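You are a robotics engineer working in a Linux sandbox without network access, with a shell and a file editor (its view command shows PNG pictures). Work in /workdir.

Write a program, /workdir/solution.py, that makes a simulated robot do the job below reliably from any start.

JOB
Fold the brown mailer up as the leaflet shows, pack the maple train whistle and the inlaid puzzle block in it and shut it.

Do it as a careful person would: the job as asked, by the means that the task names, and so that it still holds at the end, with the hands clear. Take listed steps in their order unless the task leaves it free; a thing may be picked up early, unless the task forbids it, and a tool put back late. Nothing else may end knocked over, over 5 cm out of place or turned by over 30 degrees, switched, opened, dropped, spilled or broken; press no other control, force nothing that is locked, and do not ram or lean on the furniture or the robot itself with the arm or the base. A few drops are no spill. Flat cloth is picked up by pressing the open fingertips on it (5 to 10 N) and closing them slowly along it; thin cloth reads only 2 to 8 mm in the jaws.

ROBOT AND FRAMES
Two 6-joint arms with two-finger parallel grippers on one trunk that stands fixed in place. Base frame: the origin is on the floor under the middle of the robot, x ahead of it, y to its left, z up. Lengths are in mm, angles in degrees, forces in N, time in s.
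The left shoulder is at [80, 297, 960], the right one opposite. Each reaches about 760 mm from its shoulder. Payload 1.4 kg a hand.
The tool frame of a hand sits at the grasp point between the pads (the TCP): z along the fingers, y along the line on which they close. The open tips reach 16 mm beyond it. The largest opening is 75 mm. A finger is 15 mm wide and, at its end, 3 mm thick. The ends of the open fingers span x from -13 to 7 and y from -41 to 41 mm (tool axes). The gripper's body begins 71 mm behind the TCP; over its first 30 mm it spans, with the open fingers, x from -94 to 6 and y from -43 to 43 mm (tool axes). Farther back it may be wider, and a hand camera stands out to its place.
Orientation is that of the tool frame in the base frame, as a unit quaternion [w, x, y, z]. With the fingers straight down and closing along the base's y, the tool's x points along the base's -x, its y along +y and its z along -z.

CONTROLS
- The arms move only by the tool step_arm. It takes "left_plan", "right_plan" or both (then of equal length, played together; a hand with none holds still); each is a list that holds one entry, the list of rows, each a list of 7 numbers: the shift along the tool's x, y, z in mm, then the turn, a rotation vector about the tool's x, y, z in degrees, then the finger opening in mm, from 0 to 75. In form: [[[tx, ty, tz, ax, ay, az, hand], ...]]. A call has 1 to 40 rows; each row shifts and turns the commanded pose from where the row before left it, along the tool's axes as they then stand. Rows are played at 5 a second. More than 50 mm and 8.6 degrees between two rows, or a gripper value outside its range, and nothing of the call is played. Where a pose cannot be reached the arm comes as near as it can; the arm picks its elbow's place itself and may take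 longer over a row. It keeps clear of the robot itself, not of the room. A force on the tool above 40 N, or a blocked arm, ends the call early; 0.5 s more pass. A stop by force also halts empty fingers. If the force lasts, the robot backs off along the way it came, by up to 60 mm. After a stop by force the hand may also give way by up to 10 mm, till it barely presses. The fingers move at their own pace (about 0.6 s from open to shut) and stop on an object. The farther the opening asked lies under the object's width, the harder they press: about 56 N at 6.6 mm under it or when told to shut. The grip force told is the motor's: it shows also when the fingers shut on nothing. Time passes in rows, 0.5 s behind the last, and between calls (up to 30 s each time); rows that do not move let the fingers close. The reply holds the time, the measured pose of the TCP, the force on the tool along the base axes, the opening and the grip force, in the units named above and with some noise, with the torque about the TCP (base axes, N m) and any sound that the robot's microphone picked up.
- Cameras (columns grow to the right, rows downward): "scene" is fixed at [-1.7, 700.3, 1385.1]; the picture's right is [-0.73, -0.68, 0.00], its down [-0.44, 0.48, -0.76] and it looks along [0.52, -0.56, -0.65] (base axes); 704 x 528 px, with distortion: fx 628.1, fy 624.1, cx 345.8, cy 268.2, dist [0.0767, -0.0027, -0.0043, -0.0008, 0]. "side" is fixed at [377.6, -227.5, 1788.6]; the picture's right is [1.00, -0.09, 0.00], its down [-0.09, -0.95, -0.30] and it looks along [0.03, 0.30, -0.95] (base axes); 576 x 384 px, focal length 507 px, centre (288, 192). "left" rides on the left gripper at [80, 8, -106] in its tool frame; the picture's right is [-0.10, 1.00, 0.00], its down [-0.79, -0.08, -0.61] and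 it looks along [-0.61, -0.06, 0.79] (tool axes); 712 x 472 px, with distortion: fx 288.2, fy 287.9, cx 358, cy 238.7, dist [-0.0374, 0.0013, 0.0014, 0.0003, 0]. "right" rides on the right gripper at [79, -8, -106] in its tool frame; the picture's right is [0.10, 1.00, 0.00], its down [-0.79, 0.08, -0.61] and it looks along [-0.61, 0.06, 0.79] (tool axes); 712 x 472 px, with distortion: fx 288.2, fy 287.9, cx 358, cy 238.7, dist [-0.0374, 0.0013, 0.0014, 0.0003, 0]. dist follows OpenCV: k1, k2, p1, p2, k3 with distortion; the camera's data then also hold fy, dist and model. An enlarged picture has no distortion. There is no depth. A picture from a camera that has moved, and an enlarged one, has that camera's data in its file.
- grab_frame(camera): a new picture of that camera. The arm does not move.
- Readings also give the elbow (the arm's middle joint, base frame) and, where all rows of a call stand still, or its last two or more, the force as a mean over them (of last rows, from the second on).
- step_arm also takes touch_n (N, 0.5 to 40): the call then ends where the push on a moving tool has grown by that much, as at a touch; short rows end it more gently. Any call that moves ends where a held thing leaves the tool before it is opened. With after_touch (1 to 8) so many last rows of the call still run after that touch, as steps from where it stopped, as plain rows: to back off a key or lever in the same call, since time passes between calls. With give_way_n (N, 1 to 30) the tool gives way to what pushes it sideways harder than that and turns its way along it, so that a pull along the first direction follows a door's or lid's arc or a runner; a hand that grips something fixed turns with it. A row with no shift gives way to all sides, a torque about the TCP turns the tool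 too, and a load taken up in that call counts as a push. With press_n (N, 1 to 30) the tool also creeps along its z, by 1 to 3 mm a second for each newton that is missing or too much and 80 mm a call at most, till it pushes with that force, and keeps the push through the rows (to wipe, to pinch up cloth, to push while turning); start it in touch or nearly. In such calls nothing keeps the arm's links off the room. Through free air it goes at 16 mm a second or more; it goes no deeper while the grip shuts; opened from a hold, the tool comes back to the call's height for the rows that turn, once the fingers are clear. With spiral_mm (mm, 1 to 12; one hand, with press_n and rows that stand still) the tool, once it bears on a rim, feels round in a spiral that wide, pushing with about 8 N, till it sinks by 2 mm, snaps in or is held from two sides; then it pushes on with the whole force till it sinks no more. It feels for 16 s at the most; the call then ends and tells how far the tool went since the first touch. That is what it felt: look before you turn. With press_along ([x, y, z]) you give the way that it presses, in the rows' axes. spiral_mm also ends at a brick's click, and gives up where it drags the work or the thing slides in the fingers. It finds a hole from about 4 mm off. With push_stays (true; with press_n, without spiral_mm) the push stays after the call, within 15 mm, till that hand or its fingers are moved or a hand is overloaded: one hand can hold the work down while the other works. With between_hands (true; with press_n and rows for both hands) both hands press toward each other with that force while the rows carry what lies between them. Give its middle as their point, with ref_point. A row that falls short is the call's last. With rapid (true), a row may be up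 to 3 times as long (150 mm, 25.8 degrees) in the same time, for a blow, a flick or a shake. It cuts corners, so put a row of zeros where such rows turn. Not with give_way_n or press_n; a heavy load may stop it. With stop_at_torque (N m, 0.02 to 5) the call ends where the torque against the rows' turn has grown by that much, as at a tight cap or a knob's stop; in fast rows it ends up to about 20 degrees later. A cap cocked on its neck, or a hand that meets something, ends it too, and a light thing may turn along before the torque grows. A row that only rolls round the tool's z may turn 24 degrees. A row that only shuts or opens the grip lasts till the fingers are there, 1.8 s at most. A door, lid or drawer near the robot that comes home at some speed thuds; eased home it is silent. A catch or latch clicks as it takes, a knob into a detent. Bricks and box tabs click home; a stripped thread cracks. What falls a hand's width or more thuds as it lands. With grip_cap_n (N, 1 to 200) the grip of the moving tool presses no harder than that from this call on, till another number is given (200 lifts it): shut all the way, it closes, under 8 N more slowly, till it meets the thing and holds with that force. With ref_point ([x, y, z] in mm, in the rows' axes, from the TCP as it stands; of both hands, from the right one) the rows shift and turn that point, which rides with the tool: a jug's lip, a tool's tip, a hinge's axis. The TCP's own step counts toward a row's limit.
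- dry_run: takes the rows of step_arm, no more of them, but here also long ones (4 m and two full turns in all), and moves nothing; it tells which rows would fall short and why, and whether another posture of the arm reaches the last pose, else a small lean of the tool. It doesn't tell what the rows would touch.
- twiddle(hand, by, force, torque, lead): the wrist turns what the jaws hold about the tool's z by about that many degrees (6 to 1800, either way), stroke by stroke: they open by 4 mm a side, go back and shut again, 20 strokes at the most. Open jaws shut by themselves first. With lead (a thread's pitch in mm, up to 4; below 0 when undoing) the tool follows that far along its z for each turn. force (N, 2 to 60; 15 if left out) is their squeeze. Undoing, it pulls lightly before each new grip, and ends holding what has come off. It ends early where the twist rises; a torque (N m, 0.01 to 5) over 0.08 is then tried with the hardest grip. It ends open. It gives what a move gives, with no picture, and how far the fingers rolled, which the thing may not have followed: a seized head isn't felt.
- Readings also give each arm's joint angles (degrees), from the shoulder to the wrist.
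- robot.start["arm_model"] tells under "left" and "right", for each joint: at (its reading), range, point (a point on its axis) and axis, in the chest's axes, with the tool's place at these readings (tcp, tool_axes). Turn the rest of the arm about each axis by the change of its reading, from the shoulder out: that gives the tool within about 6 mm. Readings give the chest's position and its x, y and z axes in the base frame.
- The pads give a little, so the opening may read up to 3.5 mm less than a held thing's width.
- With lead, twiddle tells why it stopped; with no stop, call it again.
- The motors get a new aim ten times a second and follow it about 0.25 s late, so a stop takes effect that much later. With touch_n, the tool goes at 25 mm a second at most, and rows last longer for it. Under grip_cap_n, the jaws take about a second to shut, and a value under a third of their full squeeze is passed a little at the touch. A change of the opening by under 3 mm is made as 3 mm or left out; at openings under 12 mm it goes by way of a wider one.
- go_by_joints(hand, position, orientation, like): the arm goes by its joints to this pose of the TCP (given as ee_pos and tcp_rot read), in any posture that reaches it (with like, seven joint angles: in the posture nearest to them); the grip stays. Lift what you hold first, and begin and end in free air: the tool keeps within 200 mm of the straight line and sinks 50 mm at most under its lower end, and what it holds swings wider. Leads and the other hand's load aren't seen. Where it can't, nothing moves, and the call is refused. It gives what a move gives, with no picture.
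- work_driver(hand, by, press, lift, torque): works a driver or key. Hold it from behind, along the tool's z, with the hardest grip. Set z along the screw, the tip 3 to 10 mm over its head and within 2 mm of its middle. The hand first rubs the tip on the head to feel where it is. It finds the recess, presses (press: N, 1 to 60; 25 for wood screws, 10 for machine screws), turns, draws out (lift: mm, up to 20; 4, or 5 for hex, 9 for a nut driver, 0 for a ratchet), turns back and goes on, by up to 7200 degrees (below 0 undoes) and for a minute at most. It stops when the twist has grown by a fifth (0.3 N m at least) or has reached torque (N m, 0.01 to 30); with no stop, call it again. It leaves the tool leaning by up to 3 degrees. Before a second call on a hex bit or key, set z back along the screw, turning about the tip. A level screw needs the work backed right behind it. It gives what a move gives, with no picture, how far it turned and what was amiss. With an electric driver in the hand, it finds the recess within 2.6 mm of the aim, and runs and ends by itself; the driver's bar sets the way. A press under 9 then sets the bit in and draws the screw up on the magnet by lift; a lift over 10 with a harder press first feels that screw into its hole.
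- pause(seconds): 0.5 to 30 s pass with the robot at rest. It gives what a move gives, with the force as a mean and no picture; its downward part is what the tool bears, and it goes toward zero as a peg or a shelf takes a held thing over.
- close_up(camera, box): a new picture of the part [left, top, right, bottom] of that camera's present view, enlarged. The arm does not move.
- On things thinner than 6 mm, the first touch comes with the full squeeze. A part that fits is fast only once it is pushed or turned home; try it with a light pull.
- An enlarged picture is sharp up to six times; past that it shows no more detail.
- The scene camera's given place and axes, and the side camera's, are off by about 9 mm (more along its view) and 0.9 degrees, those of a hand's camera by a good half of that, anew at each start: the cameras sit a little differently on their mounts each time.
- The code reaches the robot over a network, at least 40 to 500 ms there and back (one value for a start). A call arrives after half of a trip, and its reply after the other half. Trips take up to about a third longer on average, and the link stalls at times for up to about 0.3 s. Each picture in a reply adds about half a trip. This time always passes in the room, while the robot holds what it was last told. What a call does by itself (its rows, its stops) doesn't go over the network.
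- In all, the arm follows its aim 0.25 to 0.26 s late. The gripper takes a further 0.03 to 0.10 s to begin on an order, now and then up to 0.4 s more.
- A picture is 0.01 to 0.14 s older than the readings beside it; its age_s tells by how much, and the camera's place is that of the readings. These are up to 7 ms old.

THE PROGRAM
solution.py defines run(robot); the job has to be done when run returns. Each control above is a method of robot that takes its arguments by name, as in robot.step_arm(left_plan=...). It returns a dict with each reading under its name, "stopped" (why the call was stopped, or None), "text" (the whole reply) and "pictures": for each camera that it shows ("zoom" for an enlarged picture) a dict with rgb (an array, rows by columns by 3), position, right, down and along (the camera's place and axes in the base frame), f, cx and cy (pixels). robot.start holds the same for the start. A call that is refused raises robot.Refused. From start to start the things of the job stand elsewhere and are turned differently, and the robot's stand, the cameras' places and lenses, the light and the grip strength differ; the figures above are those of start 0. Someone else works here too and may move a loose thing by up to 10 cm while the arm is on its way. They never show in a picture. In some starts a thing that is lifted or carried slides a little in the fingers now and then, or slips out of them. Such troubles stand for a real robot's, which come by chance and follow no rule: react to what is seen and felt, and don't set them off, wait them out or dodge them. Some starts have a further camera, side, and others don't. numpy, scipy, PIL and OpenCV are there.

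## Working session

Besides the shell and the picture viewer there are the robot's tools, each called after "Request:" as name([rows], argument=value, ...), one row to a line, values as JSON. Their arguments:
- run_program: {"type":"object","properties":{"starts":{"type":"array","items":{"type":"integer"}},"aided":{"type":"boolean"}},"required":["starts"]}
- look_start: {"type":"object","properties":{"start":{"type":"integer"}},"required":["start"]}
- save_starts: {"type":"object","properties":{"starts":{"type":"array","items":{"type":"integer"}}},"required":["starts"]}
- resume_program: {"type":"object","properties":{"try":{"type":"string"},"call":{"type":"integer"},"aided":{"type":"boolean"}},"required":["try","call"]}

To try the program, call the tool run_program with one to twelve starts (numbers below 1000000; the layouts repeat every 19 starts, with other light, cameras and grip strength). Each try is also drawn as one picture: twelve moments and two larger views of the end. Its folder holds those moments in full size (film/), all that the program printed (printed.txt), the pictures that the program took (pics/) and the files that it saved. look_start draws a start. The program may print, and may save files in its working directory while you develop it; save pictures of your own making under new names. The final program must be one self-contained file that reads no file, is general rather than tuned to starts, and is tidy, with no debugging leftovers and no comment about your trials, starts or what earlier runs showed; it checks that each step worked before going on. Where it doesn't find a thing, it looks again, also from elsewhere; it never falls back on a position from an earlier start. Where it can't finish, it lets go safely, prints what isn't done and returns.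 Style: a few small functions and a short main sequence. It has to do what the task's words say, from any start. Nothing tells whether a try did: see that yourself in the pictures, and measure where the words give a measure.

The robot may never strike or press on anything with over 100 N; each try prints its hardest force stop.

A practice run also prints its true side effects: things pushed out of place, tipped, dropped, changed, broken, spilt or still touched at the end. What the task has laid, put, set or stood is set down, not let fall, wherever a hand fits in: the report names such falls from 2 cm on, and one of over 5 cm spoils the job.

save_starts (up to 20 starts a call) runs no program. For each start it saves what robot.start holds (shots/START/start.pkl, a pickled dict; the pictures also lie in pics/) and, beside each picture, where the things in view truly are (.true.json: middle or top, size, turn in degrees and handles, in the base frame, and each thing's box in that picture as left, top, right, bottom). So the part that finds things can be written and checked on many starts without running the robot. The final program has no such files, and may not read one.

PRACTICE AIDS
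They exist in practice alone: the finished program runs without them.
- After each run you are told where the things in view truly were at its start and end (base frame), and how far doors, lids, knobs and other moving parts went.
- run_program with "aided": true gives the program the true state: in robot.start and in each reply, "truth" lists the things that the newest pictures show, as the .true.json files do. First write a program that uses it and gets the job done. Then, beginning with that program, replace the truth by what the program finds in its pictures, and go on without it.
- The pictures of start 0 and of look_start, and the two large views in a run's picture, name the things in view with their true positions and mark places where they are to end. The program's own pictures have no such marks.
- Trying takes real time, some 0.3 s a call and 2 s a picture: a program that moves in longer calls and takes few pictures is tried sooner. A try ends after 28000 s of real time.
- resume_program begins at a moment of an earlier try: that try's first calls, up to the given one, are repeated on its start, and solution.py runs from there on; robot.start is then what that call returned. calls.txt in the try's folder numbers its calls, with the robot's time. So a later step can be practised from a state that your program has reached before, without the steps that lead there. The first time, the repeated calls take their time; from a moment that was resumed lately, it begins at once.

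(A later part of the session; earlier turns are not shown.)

Request:
run_program(starts=[0], aided=true)

```text
start 0: the program ran to its end; ended at 2 s after 14 calls; force stops 0; side effects: none; picture: runs/002_start0/film.png
truly, at the start (base frame, mm): brown mailer middle [315.0, 253.0, 741.0], turned -114.0 degrees; maple train whistle middle [444.0, -148.0, 752.0], turned -48.0 degrees; brown mailer inside top [318.0, 251.0, 743.0], turned -114.0 degrees; inlaid puzzle block middle [511.0, -93.0, 752.0], turned -55.0 degrees; brown mailer front wall middle [234.0, 290.0, 741.0], turned to 0.0 degrees (shut 90.0, open 0.0); brown mailer back wall middle [395.0, 216.0, 741.0], turned to -0.0 degrees (shut 90.0, open 0.0); brown mailer right outer wall middle [262.0, 136.0, 741.0], turned to -0.0 degrees (shut 90.0, open 0.0); brown mailer left outer wall middle [368.0, 370.0, 741.0], turned to -0.0 degrees (shut 90.0, open 0.0); brown mailer right front ear middle [185.0, 179.0, 741.0], turned to -0.0 degrees (shut 90.0, open 0.0); brown mailer left front ear middle [285.0, 399.0, 741.0], turned to -0.0 degrees (shut 90.0, open 0.0); brown mailer right back ear middle [344.0, 107.0, 741.0], turned to 0.0 degrees (shut 90.0, open 0.0); brown mailer right wall top middle [248.0, 107.0, 741.0], turned to 0.0 degrees (shut 90.0, open 0.0); brown mailer left back ear middle [444.0, 327.0, 741.0], turned to 0.0 degrees (shut 90.0, open 0.0); brown mailer left wall top middle [381.0, 400.0, 741.0], turned to 0.0 degrees (shut 90.0, open 0.0); brown mailer right inner wall middle [235.0, 77.0, 741.0], turned to 0.0 degrees (shut 90.0, open 0.0); brown mailer left inner wall middle [395.0, 429.0, 741.0], turned to 0.0 degrees (shut 90.0, open 0.0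)
truly, at the end (base frame, mm): brown mailer middle [315.0, 253.0, 741.0], turned -114.0 degrees; maple train whistle middle [444.0, -148.0, 752.0], turned -48.0 degrees; brown mailer inside top [318.0, 251.0, 743.0], turned -114.0 degrees; inlaid puzzle block middle [511.0, -93.0, 752.0], turned -55.0 degrees; brown mailer front wall middle [234.0, 290.0, 741.0], turned to 0.0 degrees (shut 90.0, open 0.0); brown mailer back wall middle [395.0, 216.0, 741.0], turned to -0.0 degrees (shut 90.0, open 0.0); brown mailer right outer wall middle [262.0, 136.0, 741.0], turned to -0.0 degrees (shut 90.0, open 0.0); brown mailer left outer wall middle [368.0, 370.0, 741.0], turned to -0.0 degrees (shut 90.0, open 0.0); brown mailer right front ear middle [185.0, 179.0, 741.0], turned to -0.0 degrees (shut 90.0, open 0.0); brown mailer left front ear middle [285.0, 399.0, 741.0], turned to -0.0 degrees (shut 90.0, open 0.0); brown mailer right back ear middle [344.0, 107.0, 741.0], turned to 0.0 degrees (shut 90.0, open 0.0); brown mailer right wall top middle [248.0, 107.0, 741.0], turned to 0.0 degrees (shut 90.0, open 0.0); brown mailer left back ear middle [444.0, 327.0, 741.0], turned to 0.0 degrees (shut 90.0, open 0.0); brown mailer left wall top middle [381.0, 400.0, 741.0], turned to 0.0 degrees (shut 90.0, open 0.0); brown mailer right inner wall middle [235.0, 77.0, 741.0], turned to 0.0 degrees (shut 90.0, open 0.0); brown mailer left inner wall middle [395.0, 429.0, 741.0], turned to 0.0 degrees (shut 90.0, open 0.0)
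truly, parts that move: brown mailer front wall turns from 90 (shut) to 0 (open) degrees: 0 at the start, 0 to 0 on the way, 0 at the end; brown mailer back wall turns from 90 (shut) to 0 (open) degrees: -0 at the start, -0 to -0 on the way, -0 at the end; brown mailer right outer wall turns from 90 (shut) to 0 (open) degrees: -0 at the start, -0 to -0 on the way, -0 at the end; brown mailer left outer wall turns from 90 (shut) to 0 (open) degrees: -0 at the start, -0 to -0 on the way, -0 at the end; brown mailer right front ear turns from 90 (shut) to 0 (open) degrees: -0 at the start, -0 to -0 on the way, -0 at the end; brown mailer left front ear turns from 90 (shut) to 0 (open) degrees: -0 at the start, -0 to -0 on the way, -0 at the end; brown mailer right back ear turns from 90 (shut) to 0 (open) degrees: 0 at the start, 0 to 0 on the way, 0 at the end; brown mailer right wall top turns from 90 (shut) to 0 (open) degrees: 0 at the start, 0 to 0 on the way, 0 at the end
1385.1]), 'right': array([-0.7345, -0.6787,  0.    ]), 'down': array([-0.4406,  0.4769, -0.7605]), 'along': array([ 0.5161, -0.5586, -0.6493]), 'f': 4380.2, 'cx': 1499.1, 'cy': 545.0, 'age_s': 0.116, 'rgb': (525, 704, 3)}
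7.49 times; it has an f, cx and cy of its own {'position': array([  -1.7,  700.3, 1385.1]), 'right': array([-0.7345, -0.6787,  0.    ]), 'down': array([-0.4406,  0.4769, -0.7605]), 'along': array([ 0.5161, -0.5586, -0.6493]), 'f': 4704.0, 'cx': 1213.7, 'cy': 884.7, 'age_s': 0.126, 'rgb': (525, 704, 3)}
6.58 times; it has an f, cx and cy of its own {'position': array([  -1.7,  700.3, 1385.1]), 'right': array([-0.7345, -0.6787,  0.    ]), 'down': array([-0.4406,  0.4769, -0.7605]), 'along': array([ 0.5161, -0.5586, -0.6493]), 'f': 4135.7, 'cx': 832.0, 'cy': 1006.9, 'age_s': 0.126, 'rgb': (525, 704, 3)}
2.02 times; it has an f, cx and cy of its own {'position': array([  -1.7,  700.3, 1385.1]), 'right': array([-0.7345, -0.6787,  0.    ]), 'down': array([-0.4406,  0.4769, -0.7605]), 'along': array([ 0.5161, -0.5586, -0.6493]), 'f': 1265.9, 'cx': 274.1, 'cy': 77.2, 'age_s': 0.113, 'rgb': (525, 704, 3)}
3.72 times; it has an f, cx and cy of its own {'position': array([  -1.7,  700.3, 1385.1]), 'right': array([-0.7345, -0.6787,  0.    ]), 'down': array([-0.4406,  0.4769, -0.7605]), 'along': array([ 0.5161, -0.5586, -0.6493]), 'f': 2334.3, 'cx': 502.4, 'cy': -302.9, 'age_s': 0.123, 'rgb': (525, 704, 3)}
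3.36 times; it has an f, cx and cy of its own {'position': array([  -1.7,  700.3, 1385.1]), 'right': array([-0.7345, -0.6787,  0.    ]), 'down': array([-0.4406,  0.4769, -0.7605]), 'along': array([ 0.5161, -0.5586, -0.6493]), 'f': 2109.9, 'cx': 387.7, 'cy': 188.5, 'age_s': 0.123, 'rgb': (525, 704, 3)}
4.35 times; it has an f, cx and cy of its own {'position': array([  -1.7,  700.3, 1385.1]), 'right': array([-0.7345, -0.6787,  0.    ]), 'down': array([-0.4406,  0.4769, -0.7605]), 'along': array([ 0.5161, -0.5586, -0.6493]), 'f': 2732.2, 'cx': -228.2, 'cy': -51.9, 'age_s': 0.109, 'rgb': (525, 704, 3)}
['Refused', '__class__', '__delattr__', '__dict__', '__dir__', '__doc__', '__eq__', '__firstlineno__', '__format__', '__ge__', '__getattr__', '__getattribute__', '__getstate__', '__gt__', '__hash__', '__init__', '__init_subclass__', '__le__', '__lt__', '__module__', '__ne__', '__new__', '__reduce__', '__reduce_ex__', '__repr__', '__setattr__', '__sizeof__', '__static_attributes__', '__str__', '__subclasshook__', '__weakref__', '_answer', '_n', 'start']
```

```bash
cd /workdir; ls runs/002_start0 runs/002_start0/*/; cat runs/002_start0/calls.txt; head -c 1500 runs/002_start0/printed.txt; python3 -c "
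import cv2,numpy as np,glob
fs=sorted(glob.glob('runs/002_start0/pics/*zoom*.png'))
print(fs)
ims=[cv2.resize(cv2.imread(f),(704,525)) for f in fs]
cv2.imwrite('my/leaf.png',np.vstack([np.hstack(ims[1:4]),np.hstack(ims[4:7]),np.hstack(ims[7:10])]))
cv2.imwrite('my/blank.png',np.vstack([np.hstack(ims[10:12]),np.hstack(ims[12:14])]))
"
```

```text
runs/002_start0:
calls.txt
film
film.png
pics
printed.txt
solution.py

runs/002_start0/film/:
00_0s.png
01_0s.png
02_0s.png
03_0s.png
04_0s.png
05_0s.png
06_2s.png
07_2s.png
08_2s.png
09_2s.png
10_2s.png
11_2s.png

runs/002_start0/pics/:
000_left.json
000_left.png
000_right.json
000_right.png
000_scene.json
000_scene.png
000_side.json
000_side.png
001_zoom.json
001_zoom.png
002_zoom.json
002_zoom.png
003_zoom.json
003_zoom.png
004_zoom.json
004_zoom.png
005_zoom.json
005_zoom.png
006_zoom.json
006_zoom.png
007_zoom.json
007_zoom.png
008_zoom.json
008_zoom.png
009_zoom.json
009_zoom.png
010_zoom.json
010_zoom.png
011_zoom.json
011_zoom.png
012_zoom.json
012_zoom.png
013_zoom.json
013_zoom.png
014_zoom.json
014_zoom.png
1 0.1 s close_up
2 0.2 s close_up
3 0.3 s close_up
4 0.4 s close_up
5 0.5 s close_up
6 0.6 s close_up
7 0.8 s close_up
8 0.9 s close_up
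9 1.0 s close_up
10 1.1 s close_up
11 1.2 s close_up
12 1.3 s close_up
13 1.4 s close_up
14 1.5 s close_up
[{'name': 'brown mailer', 'centre': [315.0, 253.0, 741.0], 'size': [196.0, 118.0, 3.0], 'yaw': -114.0, 'tilt': 0, 'foot_top_z': [740.0, 743.0]}, {'name': 'maple train whistle', 'centre': [444.0, -148.0, 752.0], 'size': [110.0, 32.0, 17.0], 'yaw': -48.0, 'tilt': 0, 'foot_top_z': [744.0, 761.0]}, {'name': 'brown mailer inside', 'top': [318.0, 251.0, 743.0], 'size': [152.0, 91.0], 'yaw': -114.0}, {'name': 'inlaid puzzle block', 'centre': [511.0, -93.0, 752.0], 'size': [75.0, 48.0, 17.0], 'yaw': -55.0, 'tilt': 0, 'foot_top_z': [744.0, 761.0]}, {'name': 'brown mailer front wall', 'centre': [234.0, 290.0, 741.0], 'moves': 'turns', 'axis': [0.41, 0.91, 0.0], 'pivot': [261.0, 277.0, 741.0], 'now': 0.0, 'shut_open': [90.0, 0.0]}, {'name': 'brown mailer back wall', 'centre': [395.0, 216.0, 741.0], 'moves': 'turns', 'axis': [-0.41, -0.91, 0.0], 'pivot': [368.0, 229.0, 741.0], 'now': -0.0, 'shut_open': [90.0, 0.0]}, {'name': 'brown mailer right outer wall', 'centre': [262.0, 136.0, 741.0], 'moves': 'turns', 'axis': [-0.91, 0.41, 0.0], 'pivot': [274.0, 164.0, 741.0], 'now': -0.0, 'shut_open': [90.0, 0.0]}, {'name': 'brown mailer left outer wall', 'centre': [368.0, 370.0, 741.0], 'moves': 'turns', 'axis': [0.91, -0.41, 0.0], 'pivot': [355.0, 343.0, 741.0], 'now': -0.0, 'shut_open': [90.0, 0.0]}, {'name': 'brown mailer right front ear', 'centre': [185.0, 179.0, 741.0], 'handles': [[180.0, 158.0, 741.0]], 'moves': 'turns', 'axis': [-0.91, 0.41, 0.0], 'pivot': [194.0, 204.0, 741.0], 'now': -0['runs/002_start0/pics/001_zoom.png', 'runs/002_start0/pics/002_zoom.png', 'runs/002_start0/pics/003_zoom.png', 'runs/002_start0/pics/004_zoom.png', 'runs/002_start0/pics/005_zoom.png', 'runs/002_start0/pics/006_zoom.png',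 'runs/002_start0/pics/007_zoom.png', 'runs/002_start0/pics/008_zoom.png', 'runs/002_start0/pics/009_zoom.png', 'runs/002_start0/pics/010_zoom.png', 'runs/002_start0/pics/011_zoom.png', 'runs/002_start0/pics/012_zoom.png', 'runs/002_start0/pics/013_zoom.png', 'runs/002_start0/pics/014_zoom.png']
```

View /workdir/my/leaf.png

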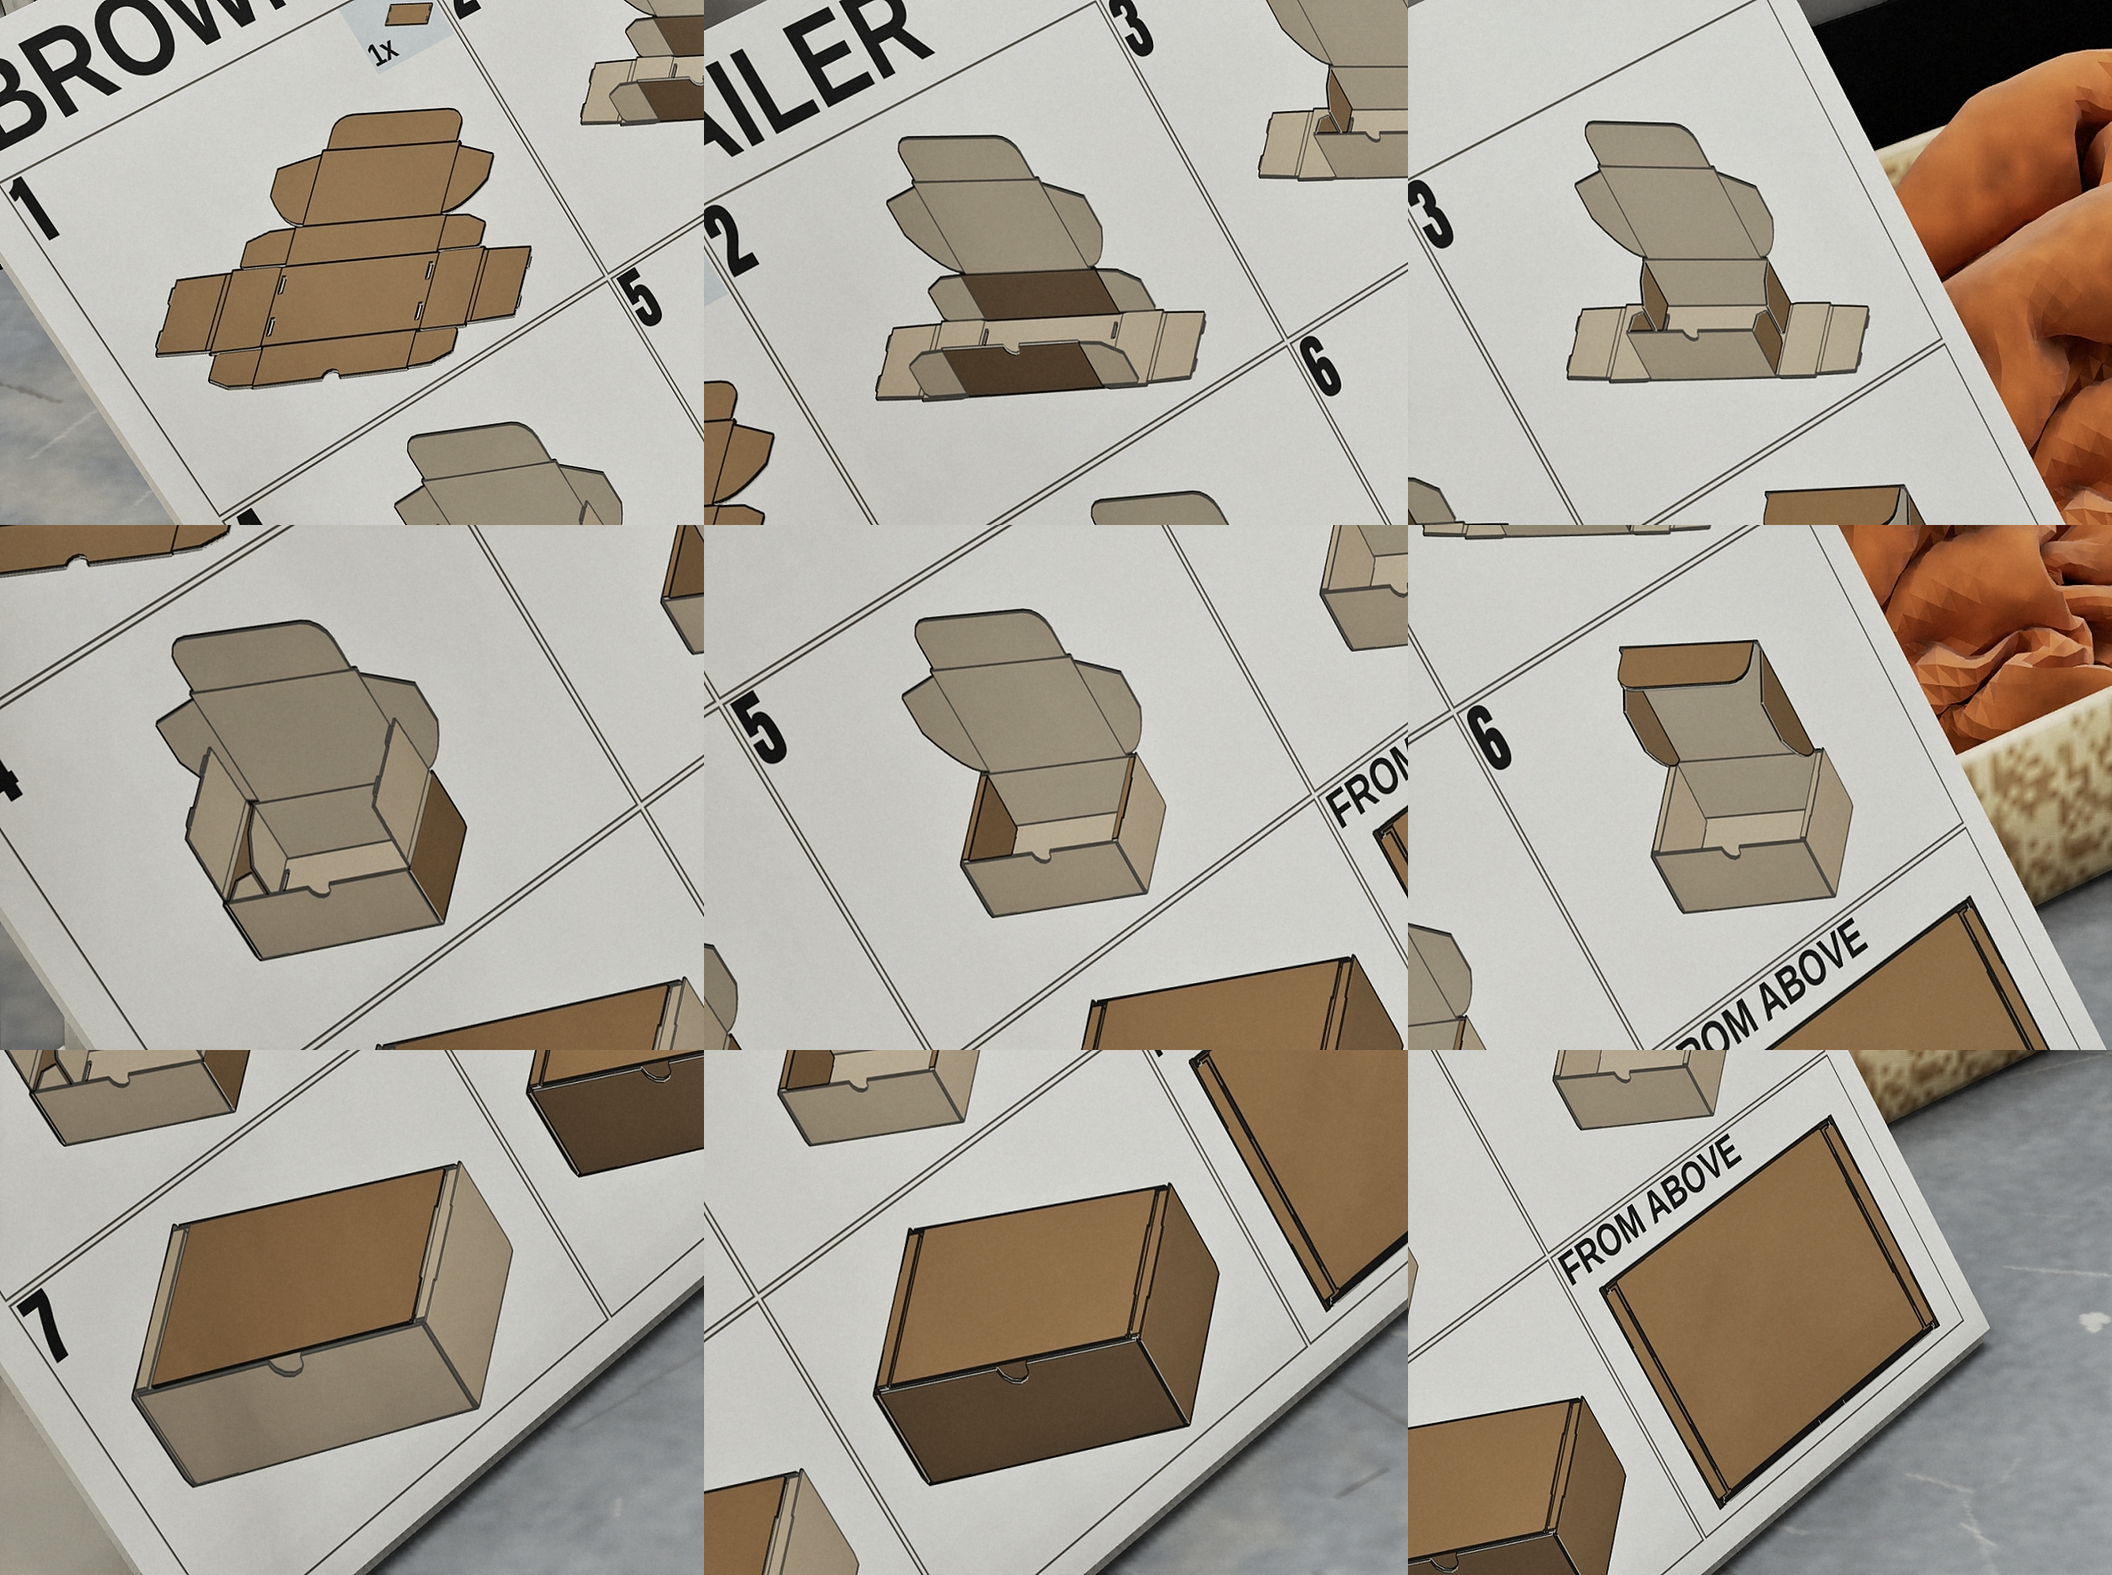

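View /workdir/my/blank.png

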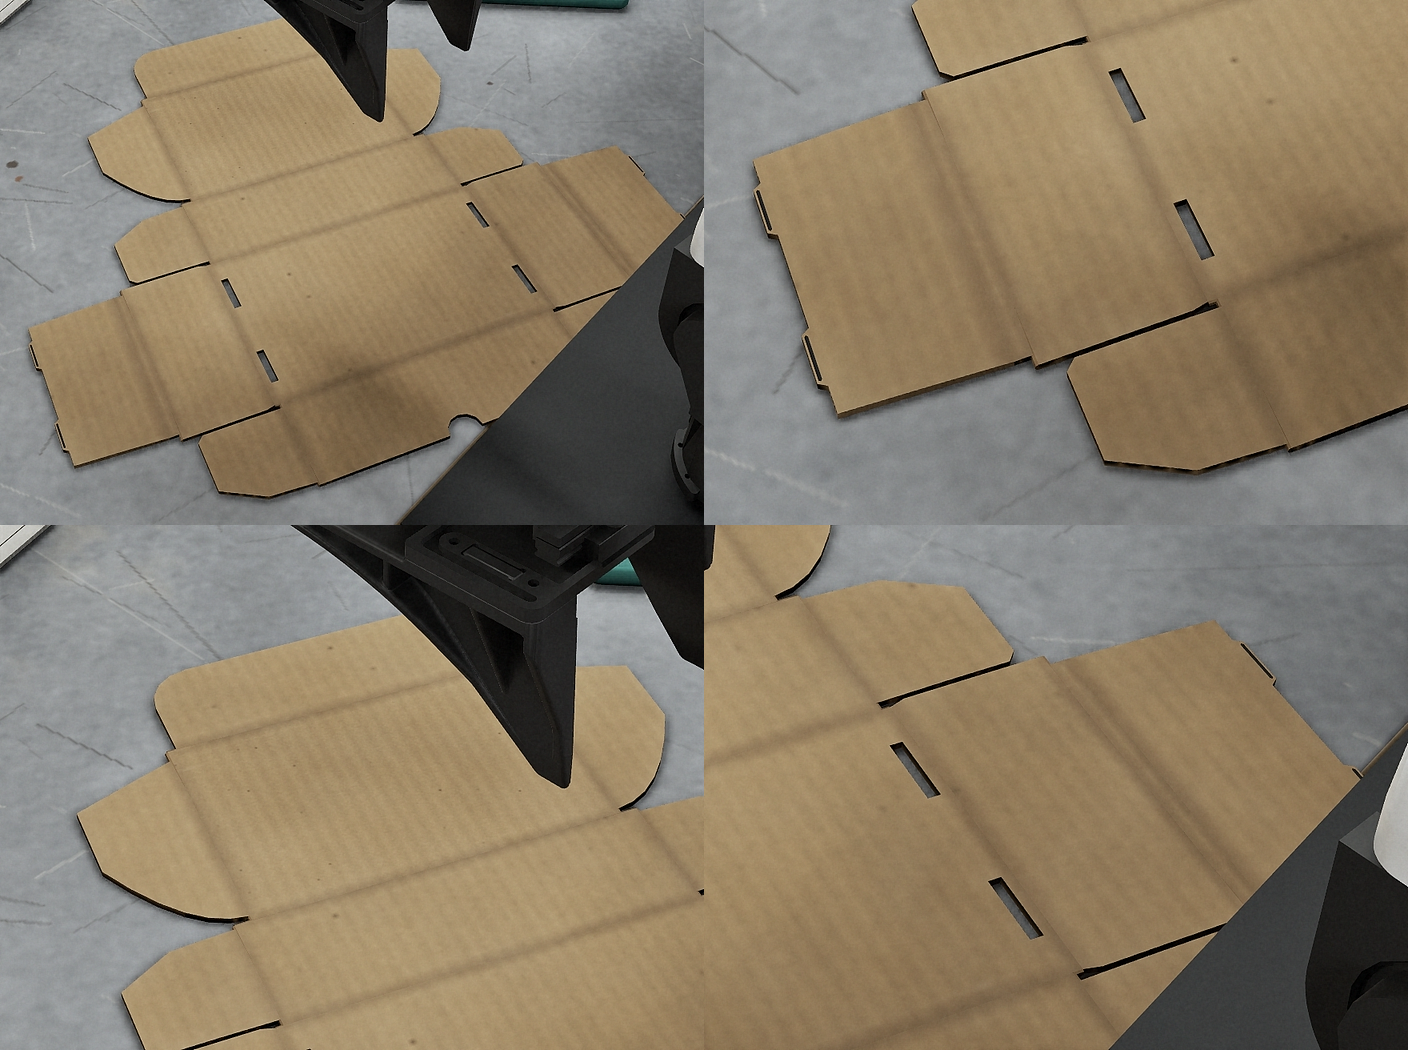

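```bash
cd /workdir; pip list 2>/dev/null | head -30; which gcc g++ cc; cat > solution.py << 'EOF'
import numpy as np, cv2, os, time
def show(r, h='left'):
    print(round(r['time'],2), r[h+'_ee_pos'], r[h+'_tcp_rot'], r[h+'_contact_force'], r[h+'_gripper_width'], r['stopped'], list(r['pictures']))
def run(robot):
    print(os.getcwd(), os.path.exists('/workdir/my'))
    t=time.time()
    show(robot.start)
    r = robot.step_arm(left_plan=[[[0,0,0,0,0,0,75]]*2]); show(r); print(r['text']); print(r.keys()); print([x['name'] for x in r.get('truth',[])])
    for i in range(3):
        r = robot.step_arm(left_plan=[[[0,0,0,0,0,0,75]]*2]); show(r)
    for d in ([-20,0,0],[20,0,0],[0,20,0],[0,-20,0],[0,0,20],[0,0,-20]):
        r = robot.step_arm(left_plan=[[d+[0,0,0,75]]*3]); show(r)
        r = robot.pause(seconds=0.5); show(r)
    print(time.time()-t)
    r = robot.dry_run(left_plan=[[[-500,0,0,0,0,0,75]]]); print(r['text'])
    r = robot.dry_run(left_plan=[[[0,0,100,0,80,0,75]]]); print(r['text'])
    r = robot.grab_frame(camera='side'); print(r['text'], r.keys()); print([x['name'] for x in r.get('truth',[])])
    print(time.time()-t)
EOF
```

```text
which: no gcc in (/usr/local/sbin:/usr/local/bin:/usr/sbin:/usr/bin:/sbin:/bin)
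which: no g++ in (/usr/local/sbin:/usr/local/bin:/usr/sbin:/usr/bin:/sbin:/bin)
which: no cc in (/usr/local/sbin:/usr/local/bin:/usr/sbin:/usr/bin:/sbin:/bin)
```

Request:
run_program(starts=[0], aided=true)

```text
start 0: the program ran to its end; ended at 18 s after 19 calls; force stops 0; side effects: none; picture: runs/003_start0/film.png
truly, at the start (base frame, mm): brown mailer middle [315.0, 253.0, 741.0], turned -114.0 degrees; maple train whistle middle [444.0, -148.0, 752.0], turned -48.0 degrees; brown mailer inside top [318.0, 251.0, 743.0], turned -114.0 degrees; inlaid puzzle block middle [511.0, -93.0, 752.0], turned -55.0 degrees; brown mailer front wall middle [234.0, 290.0, 741.0], turned to 0.0 degrees (shut 90.0, open 0.0); brown mailer back wall middle [395.0, 216.0, 741.0], turned to -0.0 degrees (shut 90.0, open 0.0); brown mailer right outer wall middle [262.0, 136.0, 741.0], turned to -0.0 degrees (shut 90.0, open 0.0); brown mailer left outer wall middle [368.0, 370.0, 741.0], turned to -0.0 degrees (shut 90.0, open 0.0); brown mailer right front ear middle [185.0, 179.0, 741.0], turned to -0.0 degrees (shut 90.0, open 0.0); brown mailer left front ear middle [285.0, 399.0, 741.0], turned to -0.0 degrees (shut 90.0, open 0.0); brown mailer right back ear middle [344.0, 107.0, 741.0], turned to 0.0 degrees (shut 90.0, open 0.0); brown mailer right wall top middle [248.0, 107.0, 741.0], turned to 0.0 degrees (shut 90.0, open 0.0); brown mailer left back ear middle [444.0, 327.0, 741.0], turned to 0.0 degrees (shut 90.0, open 0.0); brown mailer left wall top middle [381.0, 400.0, 741.0], turned to 0.0 degrees (shut 90.0, open 0.0); brown mailer right inner wall middle [235.0, 77.0, 741.0], turned to 0.0 degrees (shut 90.0, open 0.0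); brown mailer left inner wall middle [395.0, 429.0, 741.0], turned to 0.0 degrees (shut 90.0, open 0.0)
truly, at the end (base frame, mm): brown mailer middle [315.0, 253.0, 741.0], turned -114.0 degrees; maple train whistle middle [444.0, -148.0, 752.0], turned -48.0 degrees; brown mailer inside top [318.0, 251.0, 743.0], turned -114.0 degrees; inlaid puzzle block middle [511.0, -93.0, 752.0], turned -55.0 degrees; brown mailer front wall middle [234.0, 290.0, 741.0], turned to 0.0 degrees (shut 90.0, open 0.0); brown mailer back wall middle [395.0, 216.0, 741.0], turned to -0.0 degrees (shut 90.0, open 0.0); brown mailer right outer wall middle [262.0, 136.0, 741.0], turned to -0.0 degrees (shut 90.0, open 0.0); brown mailer left outer wall middle [368.0, 370.0, 741.0], turned to -0.0 degrees (shut 90.0, open 0.0); brown mailer right front ear middle [185.0, 179.0, 741.0], turned to -0.0 degrees (shut 90.0, open 0.0); brown mailer left front ear middle [285.0, 399.0, 741.0], turned to -0.0 degrees (shut 90.0, open 0.0); brown mailer right wall top middle [248.0, 107.0, 741.0], turned to 0.0 degrees (shut 90.0, open 0.0); brown mailer right back ear middle [344.0, 107.0, 741.0], turned to 0.0 degrees (shut 90.0, open 0.0); brown mailer left wall top middle [381.0, 400.0, 741.0], turned to 0.0 degrees (shut 90.0, open 0.0); brown mailer left back ear middle [444.0, 327.0, 741.0], turned to 0.0 degrees (shut 90.0, open 0.0); brown mailer right inner wall middle [235.0, 77.0, 741.0], turned to 0.0 degrees (shut 90.0, open 0.0); brown mailer left inner wall middle [395.0, 429.0, 741.0], turned to 0.0 degrees (shut 90.0, open 0.0)
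truly, parts that move: brown mailer front wall turns from 90 (shut) to 0 (open) degrees: 0 at the start, 0 to 0 on the way, 0 at the end; brown mailer back wall turns from 90 (shut) to 0 (open) degrees: -0 at the start, -0 to -0 on the way, -0 at the end; brown mailer right outer wall turns from 90 (shut) to 0 (open) degrees: -0 at the start, -0 to -0 on the way, -0 at the end; brown mailer left outer wall turns from 90 (shut) to 0 (open) degrees: -0 at the start, -0 to -0 on the way, -0 at the end; brown mailer right front ear turns from 90 (shut) to 0 (open) degrees: -0 at the start, -0 to -0 on the way, -0 at the end; brown mailer left front ear turns from 90 (shut) to 0 (open) degrees: -0 at the start, -0 to -0 on the way, -0 at the end; brown mailer right back ear turns from 90 (shut) to 0 (open) degrees: 0 at the start, 0 to 0 on the way, 0 at the end; brown mailer right wall top turns from 90 (shut) to 0 (open) degrees: 0 at the start, 0 to 0 on the way, 0 at the end
', 'brown mailer back wall', 'brown mailer right outer wall', 'brown mailer left outer wall', 'brown mailer right front ear', 'brown mailer left front ear', 'brown mailer right back ear', 'brown mailer right wall top', 'brown mailer left back ear', 'brown mailer left wall top', 'brown mailer right inner wall', 'brown mailer left inner wall']
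2.0 [296.8, 261.1, 952.7] [0.001, 0.0, 1.0, 0.002] [-0.4, 0.1, -0.6] 75.2 None []
3.0 [296.8, 261.1, 952.7] [0.001, 0.0, 1.0, 0.002] [0.6, 0.2, -0.1] 75.2 None []
3.9 [296.8, 261.1, 952.7] [0.001, 0.0, 1.0, 0.002] [0.3, 0.2, -0.2] 75.2 None []
5.1 [355.5, 259.9, 953.2] [0.004, 0.0, 1.0, 0.002] [-4.2, -0.6, -2.5] 75.2 None []
6.2 [355.7, 259.8, 953.2] [0.004, -0.001, 1.0, 0.002] [-2.8, -0.1, -0.3] 75.2 None []
7.3 [297.7, 262.0, 949.4] [-0.002, 0.002, 1.0, 0.003] [4.0, 0.2, 1.3] 75.2 None []
8.4 [297.3, 262.1, 949.2] [-0.003, 0.002, 1.0, 0.003] [2.2, 1.1, 0.5] 75.2 None []
9.6 [294.9, 321.5, 950.3] [-0.001, -0.001, 1.0, 0.003] [1.2, 0.7, -0.5] 75.2 None []
10.7 [294.9, 321.6, 950.3] [-0.001, -0.001, 1.0, 0.004] [0.5, -0.4, 0.2] 75.2 None []
11.8 [295.0, 263.4, 951.5] [0.001, 0.002, 1.0, 0.002] [-2.3, 0.6, -0.4] 75.2 None []
12.9 [295.0, 263.4, 951.5] [0.001, 0.002, 1.0, 0.002] [-2.0, 1.3, -1.1] 75.2 None []
14.1 [296.6, 262.1, 896.3] [0.006, 0.0, 1.0, 0.001] [-1.3, -0.5, 0.1] 75.2 None []
15.2 [296.4, 261.7, 896.2] [0.005, 0.001, 1.0, 0.002] [0.7, 0.0, 0.2] 75.2 None []
16.4 [294.5, 261.3, 948.3] [-0.005, 0.001, 1.0, 0.003] [-0.8, 0.1, -2.0] 75.2 None []
17.4 [294.6, 261.2, 948.3] [-0.005, 0.002, 1.0, 0.003] [-0.1, -0.2, -1.2] 75.2 None []
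6.533179521560669
left hand would fall short: row 1 (row 1: joint 4 at its end (1 is at the shoulder); short by 322.0 mm and 0.0 degrees; no clear posture reaches the last pose from here)
left hand would fall short: row 1 (row 1: joint 4 at its end (1 is at the shoulder); short by 60.0 mm and 48.0 degrees; no clear posture reaches the last pose from here)
taken dict_keys(['stopped', 'text', 'taken', 'truth', 'pictures'])
['brown mailer', 'maple train whistle', 'brown mailer inside', 'inlaid puzzle block', 'brown mailer front wall', 'brown mailer back wall', 'brown mailer right outer wall', 'brown mailer left outer wall', 'brown mailer right front ear', 'brown mailer left front ear', 'brown mailer right wall top', 'brown mailer right back ear', 'brown mailer left wall top', 'brown mailer left back ear', 'brown mailer right inner wall', 'brown mailer left inner wall']
7.091402769088745
```

```bash
cd /workdir; d=$(ls -d runs/* | tail -1); cat $d/printed.txt | cut -c1-600; ls $d/pics | wc -l
```

```text
/workdir/runs/003_start0 True
0.0 [296.9, 260.8, 952.7] [0.001, 0.001, 1.0, 0.002] [-0.5, 0.7, 0.1] 75.2 None ['scene', 'right', 'left', 'side']
1.0 [296.8, 261.1, 952.7] [0.001, 0.0, 1.0, 0.002] [0.3, 0.3, 0.1] 75.2 None []
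time: 1.0
left_ee_pos: [296.8, 261.1, 952.7]
left_tcp_rot: [0.001, 0.0, 1.0, 0.002]
left_contact_force: [0.3, 0.3, 0.1]
left_mean force: [-0.14, -0.1, -0.16]
left_wrist_torque: [-0.02, 0.01, 0.0]
left_gripper_width: 75.2
left_finger_force: 0.0
left_joint angles: [8.0, 2.8, 0.0, 108.0, 69.2, 90.2, 8.0]
left_elbow: [92.0, 294.9, 1224.1]
right_ee_pos: [298.4, -406.1, 951.1]
right_tcp_rot: [-0.004, 0.001, 1.0, -0.003]
right_contact_force: [0.6, 0.4, 0.2]
right_mean force: [-0.11, 0.1, -0.07]
right_wrist_torque: [-0.01, 0.03, 0.05]
right_gripper_width: 75.2
right_finger_force: 0.1
right_joint angles: [-20.4, 7.2, 0.0, 103.6, 69.6, 90.5, -20.3]
right_elbow: [110.0, -317.9, 1222.0]
left joints allow a turn about the tool's z of: [130.0, -110.0]
chest position: [0.1, 0.0, 960.0]
chest axes: [[1.0, 0.0, 0.0], [0.0, 1.0, 0.0], [0.0, 0.0, 1.0]]
dict_keys(['stopped', 'text', 'time', 'left_ee_pos', 'left_tcp_rot', 'left_contact_force', 'left_mean force', 'left_wrist_torque', 'left_gripper_width', 'left_finger_force', 'left_joint angles', 'left_elbow', 'right_ee_pos', 'right_tcp_rot', 'right_contact_force', 'right_mean force', 'right_wrist_torque', 'right_gripper_width', 'right_finger_force', 'right_joint angles', 'right_elbow', "left joints allow a turn about the tool's z of", 'chest position', 'chest axes', 'truth', 'pictures'])
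['brown mailer', 'maple train whistle', 'brown mailer inside', 'inlaid puzzle block', 'brown mailer front wall', 'brown mailer back wall', 'brown mailer right outer wall', 'brown mailer left outer wall', 'brown mailer right front ear', 'brown mailer left front ear', 'brown mailer right back ear', 'brown mailer right wall top', 'brown mailer left back ear', 'brown mailer left wall top', 'brown mailer right inner wall', 'brown mailer left inner wall']
2.0 [296.8, 261.1, 952.7] [0.001, 0.0, 1.0, 0.002] [-0.4, 0.1, -0.6] 75.2 None []
3.0 [296.8, 261.1, 952.7] [0.001, 0.0, 1.0, 0.002] [0.6, 0.2, -0.1] 75.2 None []
3.9 [296.8, 261.1, 952.7] [0.001, 0.0, 1.0, 0.002] [0.3, 0.2, -0.2] 75.2 None []
5.1 [355.5, 259.9, 953.2] [0.004, 0.0, 1.0, 0.002] [-4.2, -0.6, -2.5] 75.2 None []
6.2 [355.7, 259.8, 953.2] [0.004, -0.001, 1.0, 0.002] [-2.8, -0.1, -0.3] 75.2 None []
7.3 [297.7, 262.0, 949.4] [-0.002, 0.002, 1.0, 0.003] [4.0, 0.2, 1.3] 75.2 None []
8.4 [297.3, 262.1, 949.2] [-0.003, 0.002, 1.0, 0.003] [2.2, 1.1, 0.5] 75.2 None []
9.6 [294.9, 321.5, 950.3] [-0.001, -0.001, 1.0, 0.003] [1.2, 0.7, -0.5] 75.2 None []
10.7 [294.9, 321.6, 950.3] [-0.001, -0.001, 1.0, 0.004] [0.5, -0.4, 0.2] 75.2 None []
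11.8 [295.0, 263.4, 951.5] [0.001, 0.002, 1.0, 0.002] [-2.3, 0.6, -0.4] 75.2 None []
12.9 [295.0, 263.4, 951.5] [0.001, 0.002, 1.0, 0.002] [-2.0, 1.3, -1.1] 75.2 None []
14.1 [296.6, 262.1, 896.3] [0.006, 0.0, 1.0, 0.001] [-1.3, -0.5, 0.1] 75.2 None []
15.2 [296.4, 261.7, 896.2] [0.005, 0.001, 1.0, 0.002] [0.7, 0.0, 0.2] 75.2 None []
16.4 [294.5, 261.3, 948.3] [-0.005, 0.001, 1.0, 0.003] [-0.8, 0.1, -2.0] 75.2 None []
17.4 [294.6, 261.2, 948.3] [-0.005, 0.002, 1.0, 0.003] [-0.1, -0.2, -1.2] 75.2 None []
6.533179521560669
left hand would fall short: row 1 (row 1: joint 4 at its end (1 is at the shoulder); short by 322.0 mm and 0.0 degrees; no clear posture reaches the last pose from here)
left hand would fall short: row 1 (row 1: joint 4 at its end (1 is at the shoulder); short by 60.0 mm and 48.0 degrees; no clear posture reaches the last pose from here)
taken dict_keys(['stopped', 'text', 'taken', 'truth', 'pictures'])
['brown mailer', 'maple train whistle', 'brown mailer inside', 'inlaid puzzle block', 'brown mailer front wall', 'brown mailer back wall', 'brown mailer right outer wall', 'brown mailer left outer wall', 'brown mailer right front ear', 'brown mailer left front ear', 'brown mailer right wall top', 'brown mailer right back ear', 'brown mailer left wall top', 'brown mailer left back ear', 'brown mailer right inner wall', 'brown mailer left inner wall']
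7.091402769088745
10
```

```bash
mkdir -p /workdir/dev && cd /workdir/dev && cat > geo.py << 'EOF'
import numpy as np
from scipy.spatial.transform import Rotation as Rot, Slerp
A=np.array
def unit(v):
    v=np.asarray(v,float); return v/np.linalg.norm(v)
def rot(axis,deg): return Rot.from_rotvec(unit(axis)*np.radians(deg)).as_matrix()
def quatR(q): return Rot.from_quat([q[1],q[2],q[3],q[0]]).as_matrix()
def Rquat(R):
    q=Rot.from_matrix(R).as_quat(); return [q[3],q[0],q[1],q[2]]
def T(p,R=None):
    M=np.eye(4); M[:3,3]=p
    if R is not None: M[:3,:3]=R
    return M
def inv(M): return np.linalg.inv(M)
def tf(M,p): return np.asarray(p,float)@M[:3,:3].T+M[:3,3]
def frame(z,x=None,y=None):
    z=unit(z)
    if x is not None:
        y=unit(np.cross(z,x)); x=np.cross(y,z)
    else:
        x=unit(np.cross(y,z)); y=np.cross(z,x)
    return np.column_stack([x,y,z])
def fk(model,q,chest=(0,0,960)):
    M=np.eye(4)
    for i in range(7):
        if i==2: continue
        R=rot(model['axis'][i],q[i]-model['at'][i]); p=A(model['point'][i])
        M=M@T(p-R@p,R)
    return T(chest)@M@T(model['tcp'],A(model['tool_axes']).T)
EOF
python3 -c "
import pickle
from geo import *
np.set_printoptions(precision=2,suppress=True,linewidth=150)
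for s in range(19):
    d=pickle.load(open(f'../shots/{s}/start.pkl','rb'))
    out=[]
    for h in ['left','right']:
        m=d['arm_model'][h]; P=A(m['point']); ax=A(m['axis']); Rt=A(m['tool_axes']).T; t=A(m['tcp'])
        # W: intersection of roll axis and yaw axis
        W=P[6]+ax[6]*np.dot(P[5]-P[6],ax[6])
        if s<3: print(h, 'W in tool',Rt.T@(W-t), 'L1',np.linalg.norm(P[3]-P[1]),'L2',np.linalg.norm(P[4]-P[3]),'L3',np.linalg.norm(W-P[4]), 'sh',np.linalg.norm((P[1]-P[0])[:2]), m['at'], np.degrees(np.arctan2(np.linalg.norm((P[3]-P[1])[:2]),(P[3]-P[1])[2])), np.degrees(np.arctan2(np.linalg.norm((P[4]-P[3])[:2]),(P[4]-P[3])[2])),np.degrees(np.arctan2((W-P[4])[:2]@unit((P[4]-P[3])[:2]),(W-P[4])[2])))
    print(s,d['chest position'], {c:(round(p['f']),p['rgb'].shape[:2]) for c,p in d['pictures'].items()}, [ (quatR(d[h+'_tcp_rot']).T@(d['pictures'][h]['position']-d[h+'_ee_pos'])).round(1) for h in ['left','right']])
"

```

```text
left W in tool [ -44.06   -0.06 -166.26] L1 264.0069885438641 L2 252.23556450270846 L3 74.05646101925959 sh 19.996999774966245 [8.06, 2.77, 0.0, 107.97, 69.18, 90.23, 8.01] 2.7633321847984944 96.96801075839886 179.89710880805671
right W in tool [ -43.99   -0.05 -166.29] L1 263.97890067200444 L2 252.20668111689665 L3 73.92483529366905 sh 20.026232796010326 [-20.37, 7.2, 0.0, 103.64, 69.57, 90.44, -20.27] 7.195406255520922 97.08326110251988 -179.6129431127336
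0 [0.1, 0.0, 960.0] {'scene': (628, (528, 704)), 'right': (288, (472, 712)), 'left': (288, (472, 712)), 'side': (507, (384, 576))} [array([  79.9,    8.3, -107.5]), array([  79. ,   -7.5, -105.8])]
left W in tool [ -43.97   -0.   -166.24] L1 263.9699035875113 L2 252.18735099128185 L3 73.98656263999715 sh 19.972981750354645 [34.61, 22.13, 0.0, 83.97, 73.48, 90.29, 34.63] 22.14361717981294 92.34076262230666 179.55635821048136
right W in tool [ -43.99   -0.04 -166.3 ] L1 263.96687292158464 L2 252.270033892256 L3 73.9587228269969 sh 19.96847515460307 [12.37, 8.45, 0.0, 101.88, 70.33, 89.68, 12.44] 8.452029139550392 96.55537251138603 -179.3104960510556
1 [0.1, 0.1, 959.9] {'scene': (551, (528, 704)), 'right': (288, (472, 712)), 'left': (288, (472, 712)), 'side': (462, (384, 576))} [array([  80. ,    8.2, -107.5]), array([  79.5,   -7.5, -105.9])]
left W in tool [ -43.99    0.02 -166.28] L1 263.9710779612039 L2 252.1911576562509 L3 74.00209457217703 sh 19.96847515460307 [12.24, 8.3, 0.0, 87.89, 83.81, 89.54, 12.16] 8.309300891281787 82.41235219314481 179.953796043058
right W in tool [ -44.03    0.01 -166.38] L1 263.97049077501066 L2 252.2657725495078 L3 73.92294438549752 sh 19.9849943707773 [-23.06, 6.06, 0.0, 104.65, 69.12, 90.72, -22.7] 6.05052288243981 96.94429135360288 179.78900715708727
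2 [-0.1, 0.0, 960.0] {'scene': (464, (528, 704)), 'right': (288, (472, 712)), 'left': (288, (472, 712)), 'side': (528, (384, 576))} [array([  79.4,    8.3, -107.7]), array([  79.1,   -7.9, -106.2])]
3 [0.0, 0.1, 960.1] {'scene': (701, (528, 704)), 'right': (288, (472, 712)), 'left': (288, (472, 712)), 'side': (527, (384, 576))} [array([  79.9,    8.4, -107.5]), array([  79.5,   -7.4, -106. ])]
4 [0.0, 0.0, 960.1] {'scene': (603, (528, 704)), 'right': (288, (472, 712)), 'left': (288, (472, 712)), 'side': (443, (384, 576))} [array([  79.1,    7.5, -107.3]), array([  79.6,   -8.1, -106.3])]
5 [0.1, 0.1, 960.1] {'scene': (701, (528, 704)), 'right': (288, (472, 712)), 'left': (288, (472, 712)), 'side': (452, (384, 576))} [array([  79. ,    7.8, -107.6]), array([  79.2,   -8.1, -106.3])]
6 [0.0, 0.3, 960.0] {'scene': (520, (528, 704)), 'right': (288, (472, 712)), 'left': (288, (472, 712)), 'side': (426, (384, 576))} [array([  79.8,    7.9, -107.3]), array([  79.9,   -7.8, -106.3])]
7 [-0.1, 0.0, 960.0] {'scene': (598, (528, 704)), 'right': (288, (472, 712)), 'left': (288, (472, 712)), 'side': (408, (384, 576))} [array([  79.1,    8.3, -107.3]), array([  79.4,   -7.9, -106.1])]
8 [0.1, 0.0, 960.0] {'scene': (701, (528, 704)), 'right': (288, (472, 712)), 'left': (288, (472, 712)), 'side': (443, (384, 576))} [array([  79.7,    7.8, -106.9]), array([  79.8,   -7.7, -106. ])]
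9 [-0.0, 0.1, 960.0] {'scene': (701, (528, 704)), 'right': (288, (472, 712)), 'left': (288, (472, 712)), 'side': (408, (384, 576))} [array([  79.3,    7.6, -107.3]), array([  79.8,   -7.9, -106.2])]
10 [-0.1, -0.0, 959.9] {'scene': (695, (528, 704)), 'right': (288, (472, 712)), 'left': (288, (472, 712)), 'side': (449, (384, 576))} [array([  79.3,    7.3, -107.6]), array([  79.6,   -8. , -106.3])]
11 [-0.0, 0.0, 959.9] {'scene': (558, (528, 704)), 'right': (288, (472, 712)), 'left': (288, (472, 712)), 'side': (357, (384, 576))} [array([  80. ,    7.3, -107.3]), array([  79.8,   -8.1, -106. ])]
12 [0.0, 0.0, 960.0] {'scene': (561, (528, 704)), 'right': (288, (472, 712)), 'left': (288, (472, 712)), 'side': (495, (384, 576))} [array([  79.6,    8.2, -107.3]), array([  79.3,   -7.8, -106.1])]
13 [0.0, 0.1, 960.0] {'scene': (638, (528, 704)), 'right': (288, (472, 712)), 'left': (288, (472, 712)), 'side': (528, (384, 576))} [array([  80. ,    7.5, -107.6]), array([  79.6,   -8.1, -106.2])]
14 [-0.2, 0.0, 960.0] {'scene': (470, (528, 704)), 'right': (288, (472, 712)), 'left': (288, (472, 712)), 'side': (432, (384, 576))} [array([  79.7,    6.7, -107.4]), array([  79.9,   -7.8, -106.2])]
15 [-0.0, 0.0, 959.9] {'scene': (701, (528, 704)), 'right': (288, (472, 712)), 'left': (288, (472, 712)), 'side': (528, (384, 576))} [array([  79.1,    7.5, -107.3]), array([  79.4,   -8.2, -106.3])]
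16 [0.0, 0.1, 960.0] {'scene': (667, (528, 704)), 'right': (288, (472, 712)), 'left': (288, (472, 712)), 'side': (444, (384, 576))} [array([  79.3,    7.5, -107.4]), array([  79.4,   -7.5, -106.2])]
17 [0.1, 0.0, 960.1] {'scene': (580, (528, 704)), 'right': (288, (472, 712)), 'left': (288, (472, 712)), 'side': (387, (384, 576))} [array([  79.2,    7.8, -107.2]), array([  79.7,   -8.1, -106.1])]
18 [0.2, 0.1, 960.0] {'scene': (590, (528, 704)), 'right': (288, (472, 712)), 'left': (288, (472, 712)), 'side': (342, (384, 576))} [array([  79.1,    7.5, -107.5]), array([  82.1,   -8. , -104.4])]
```

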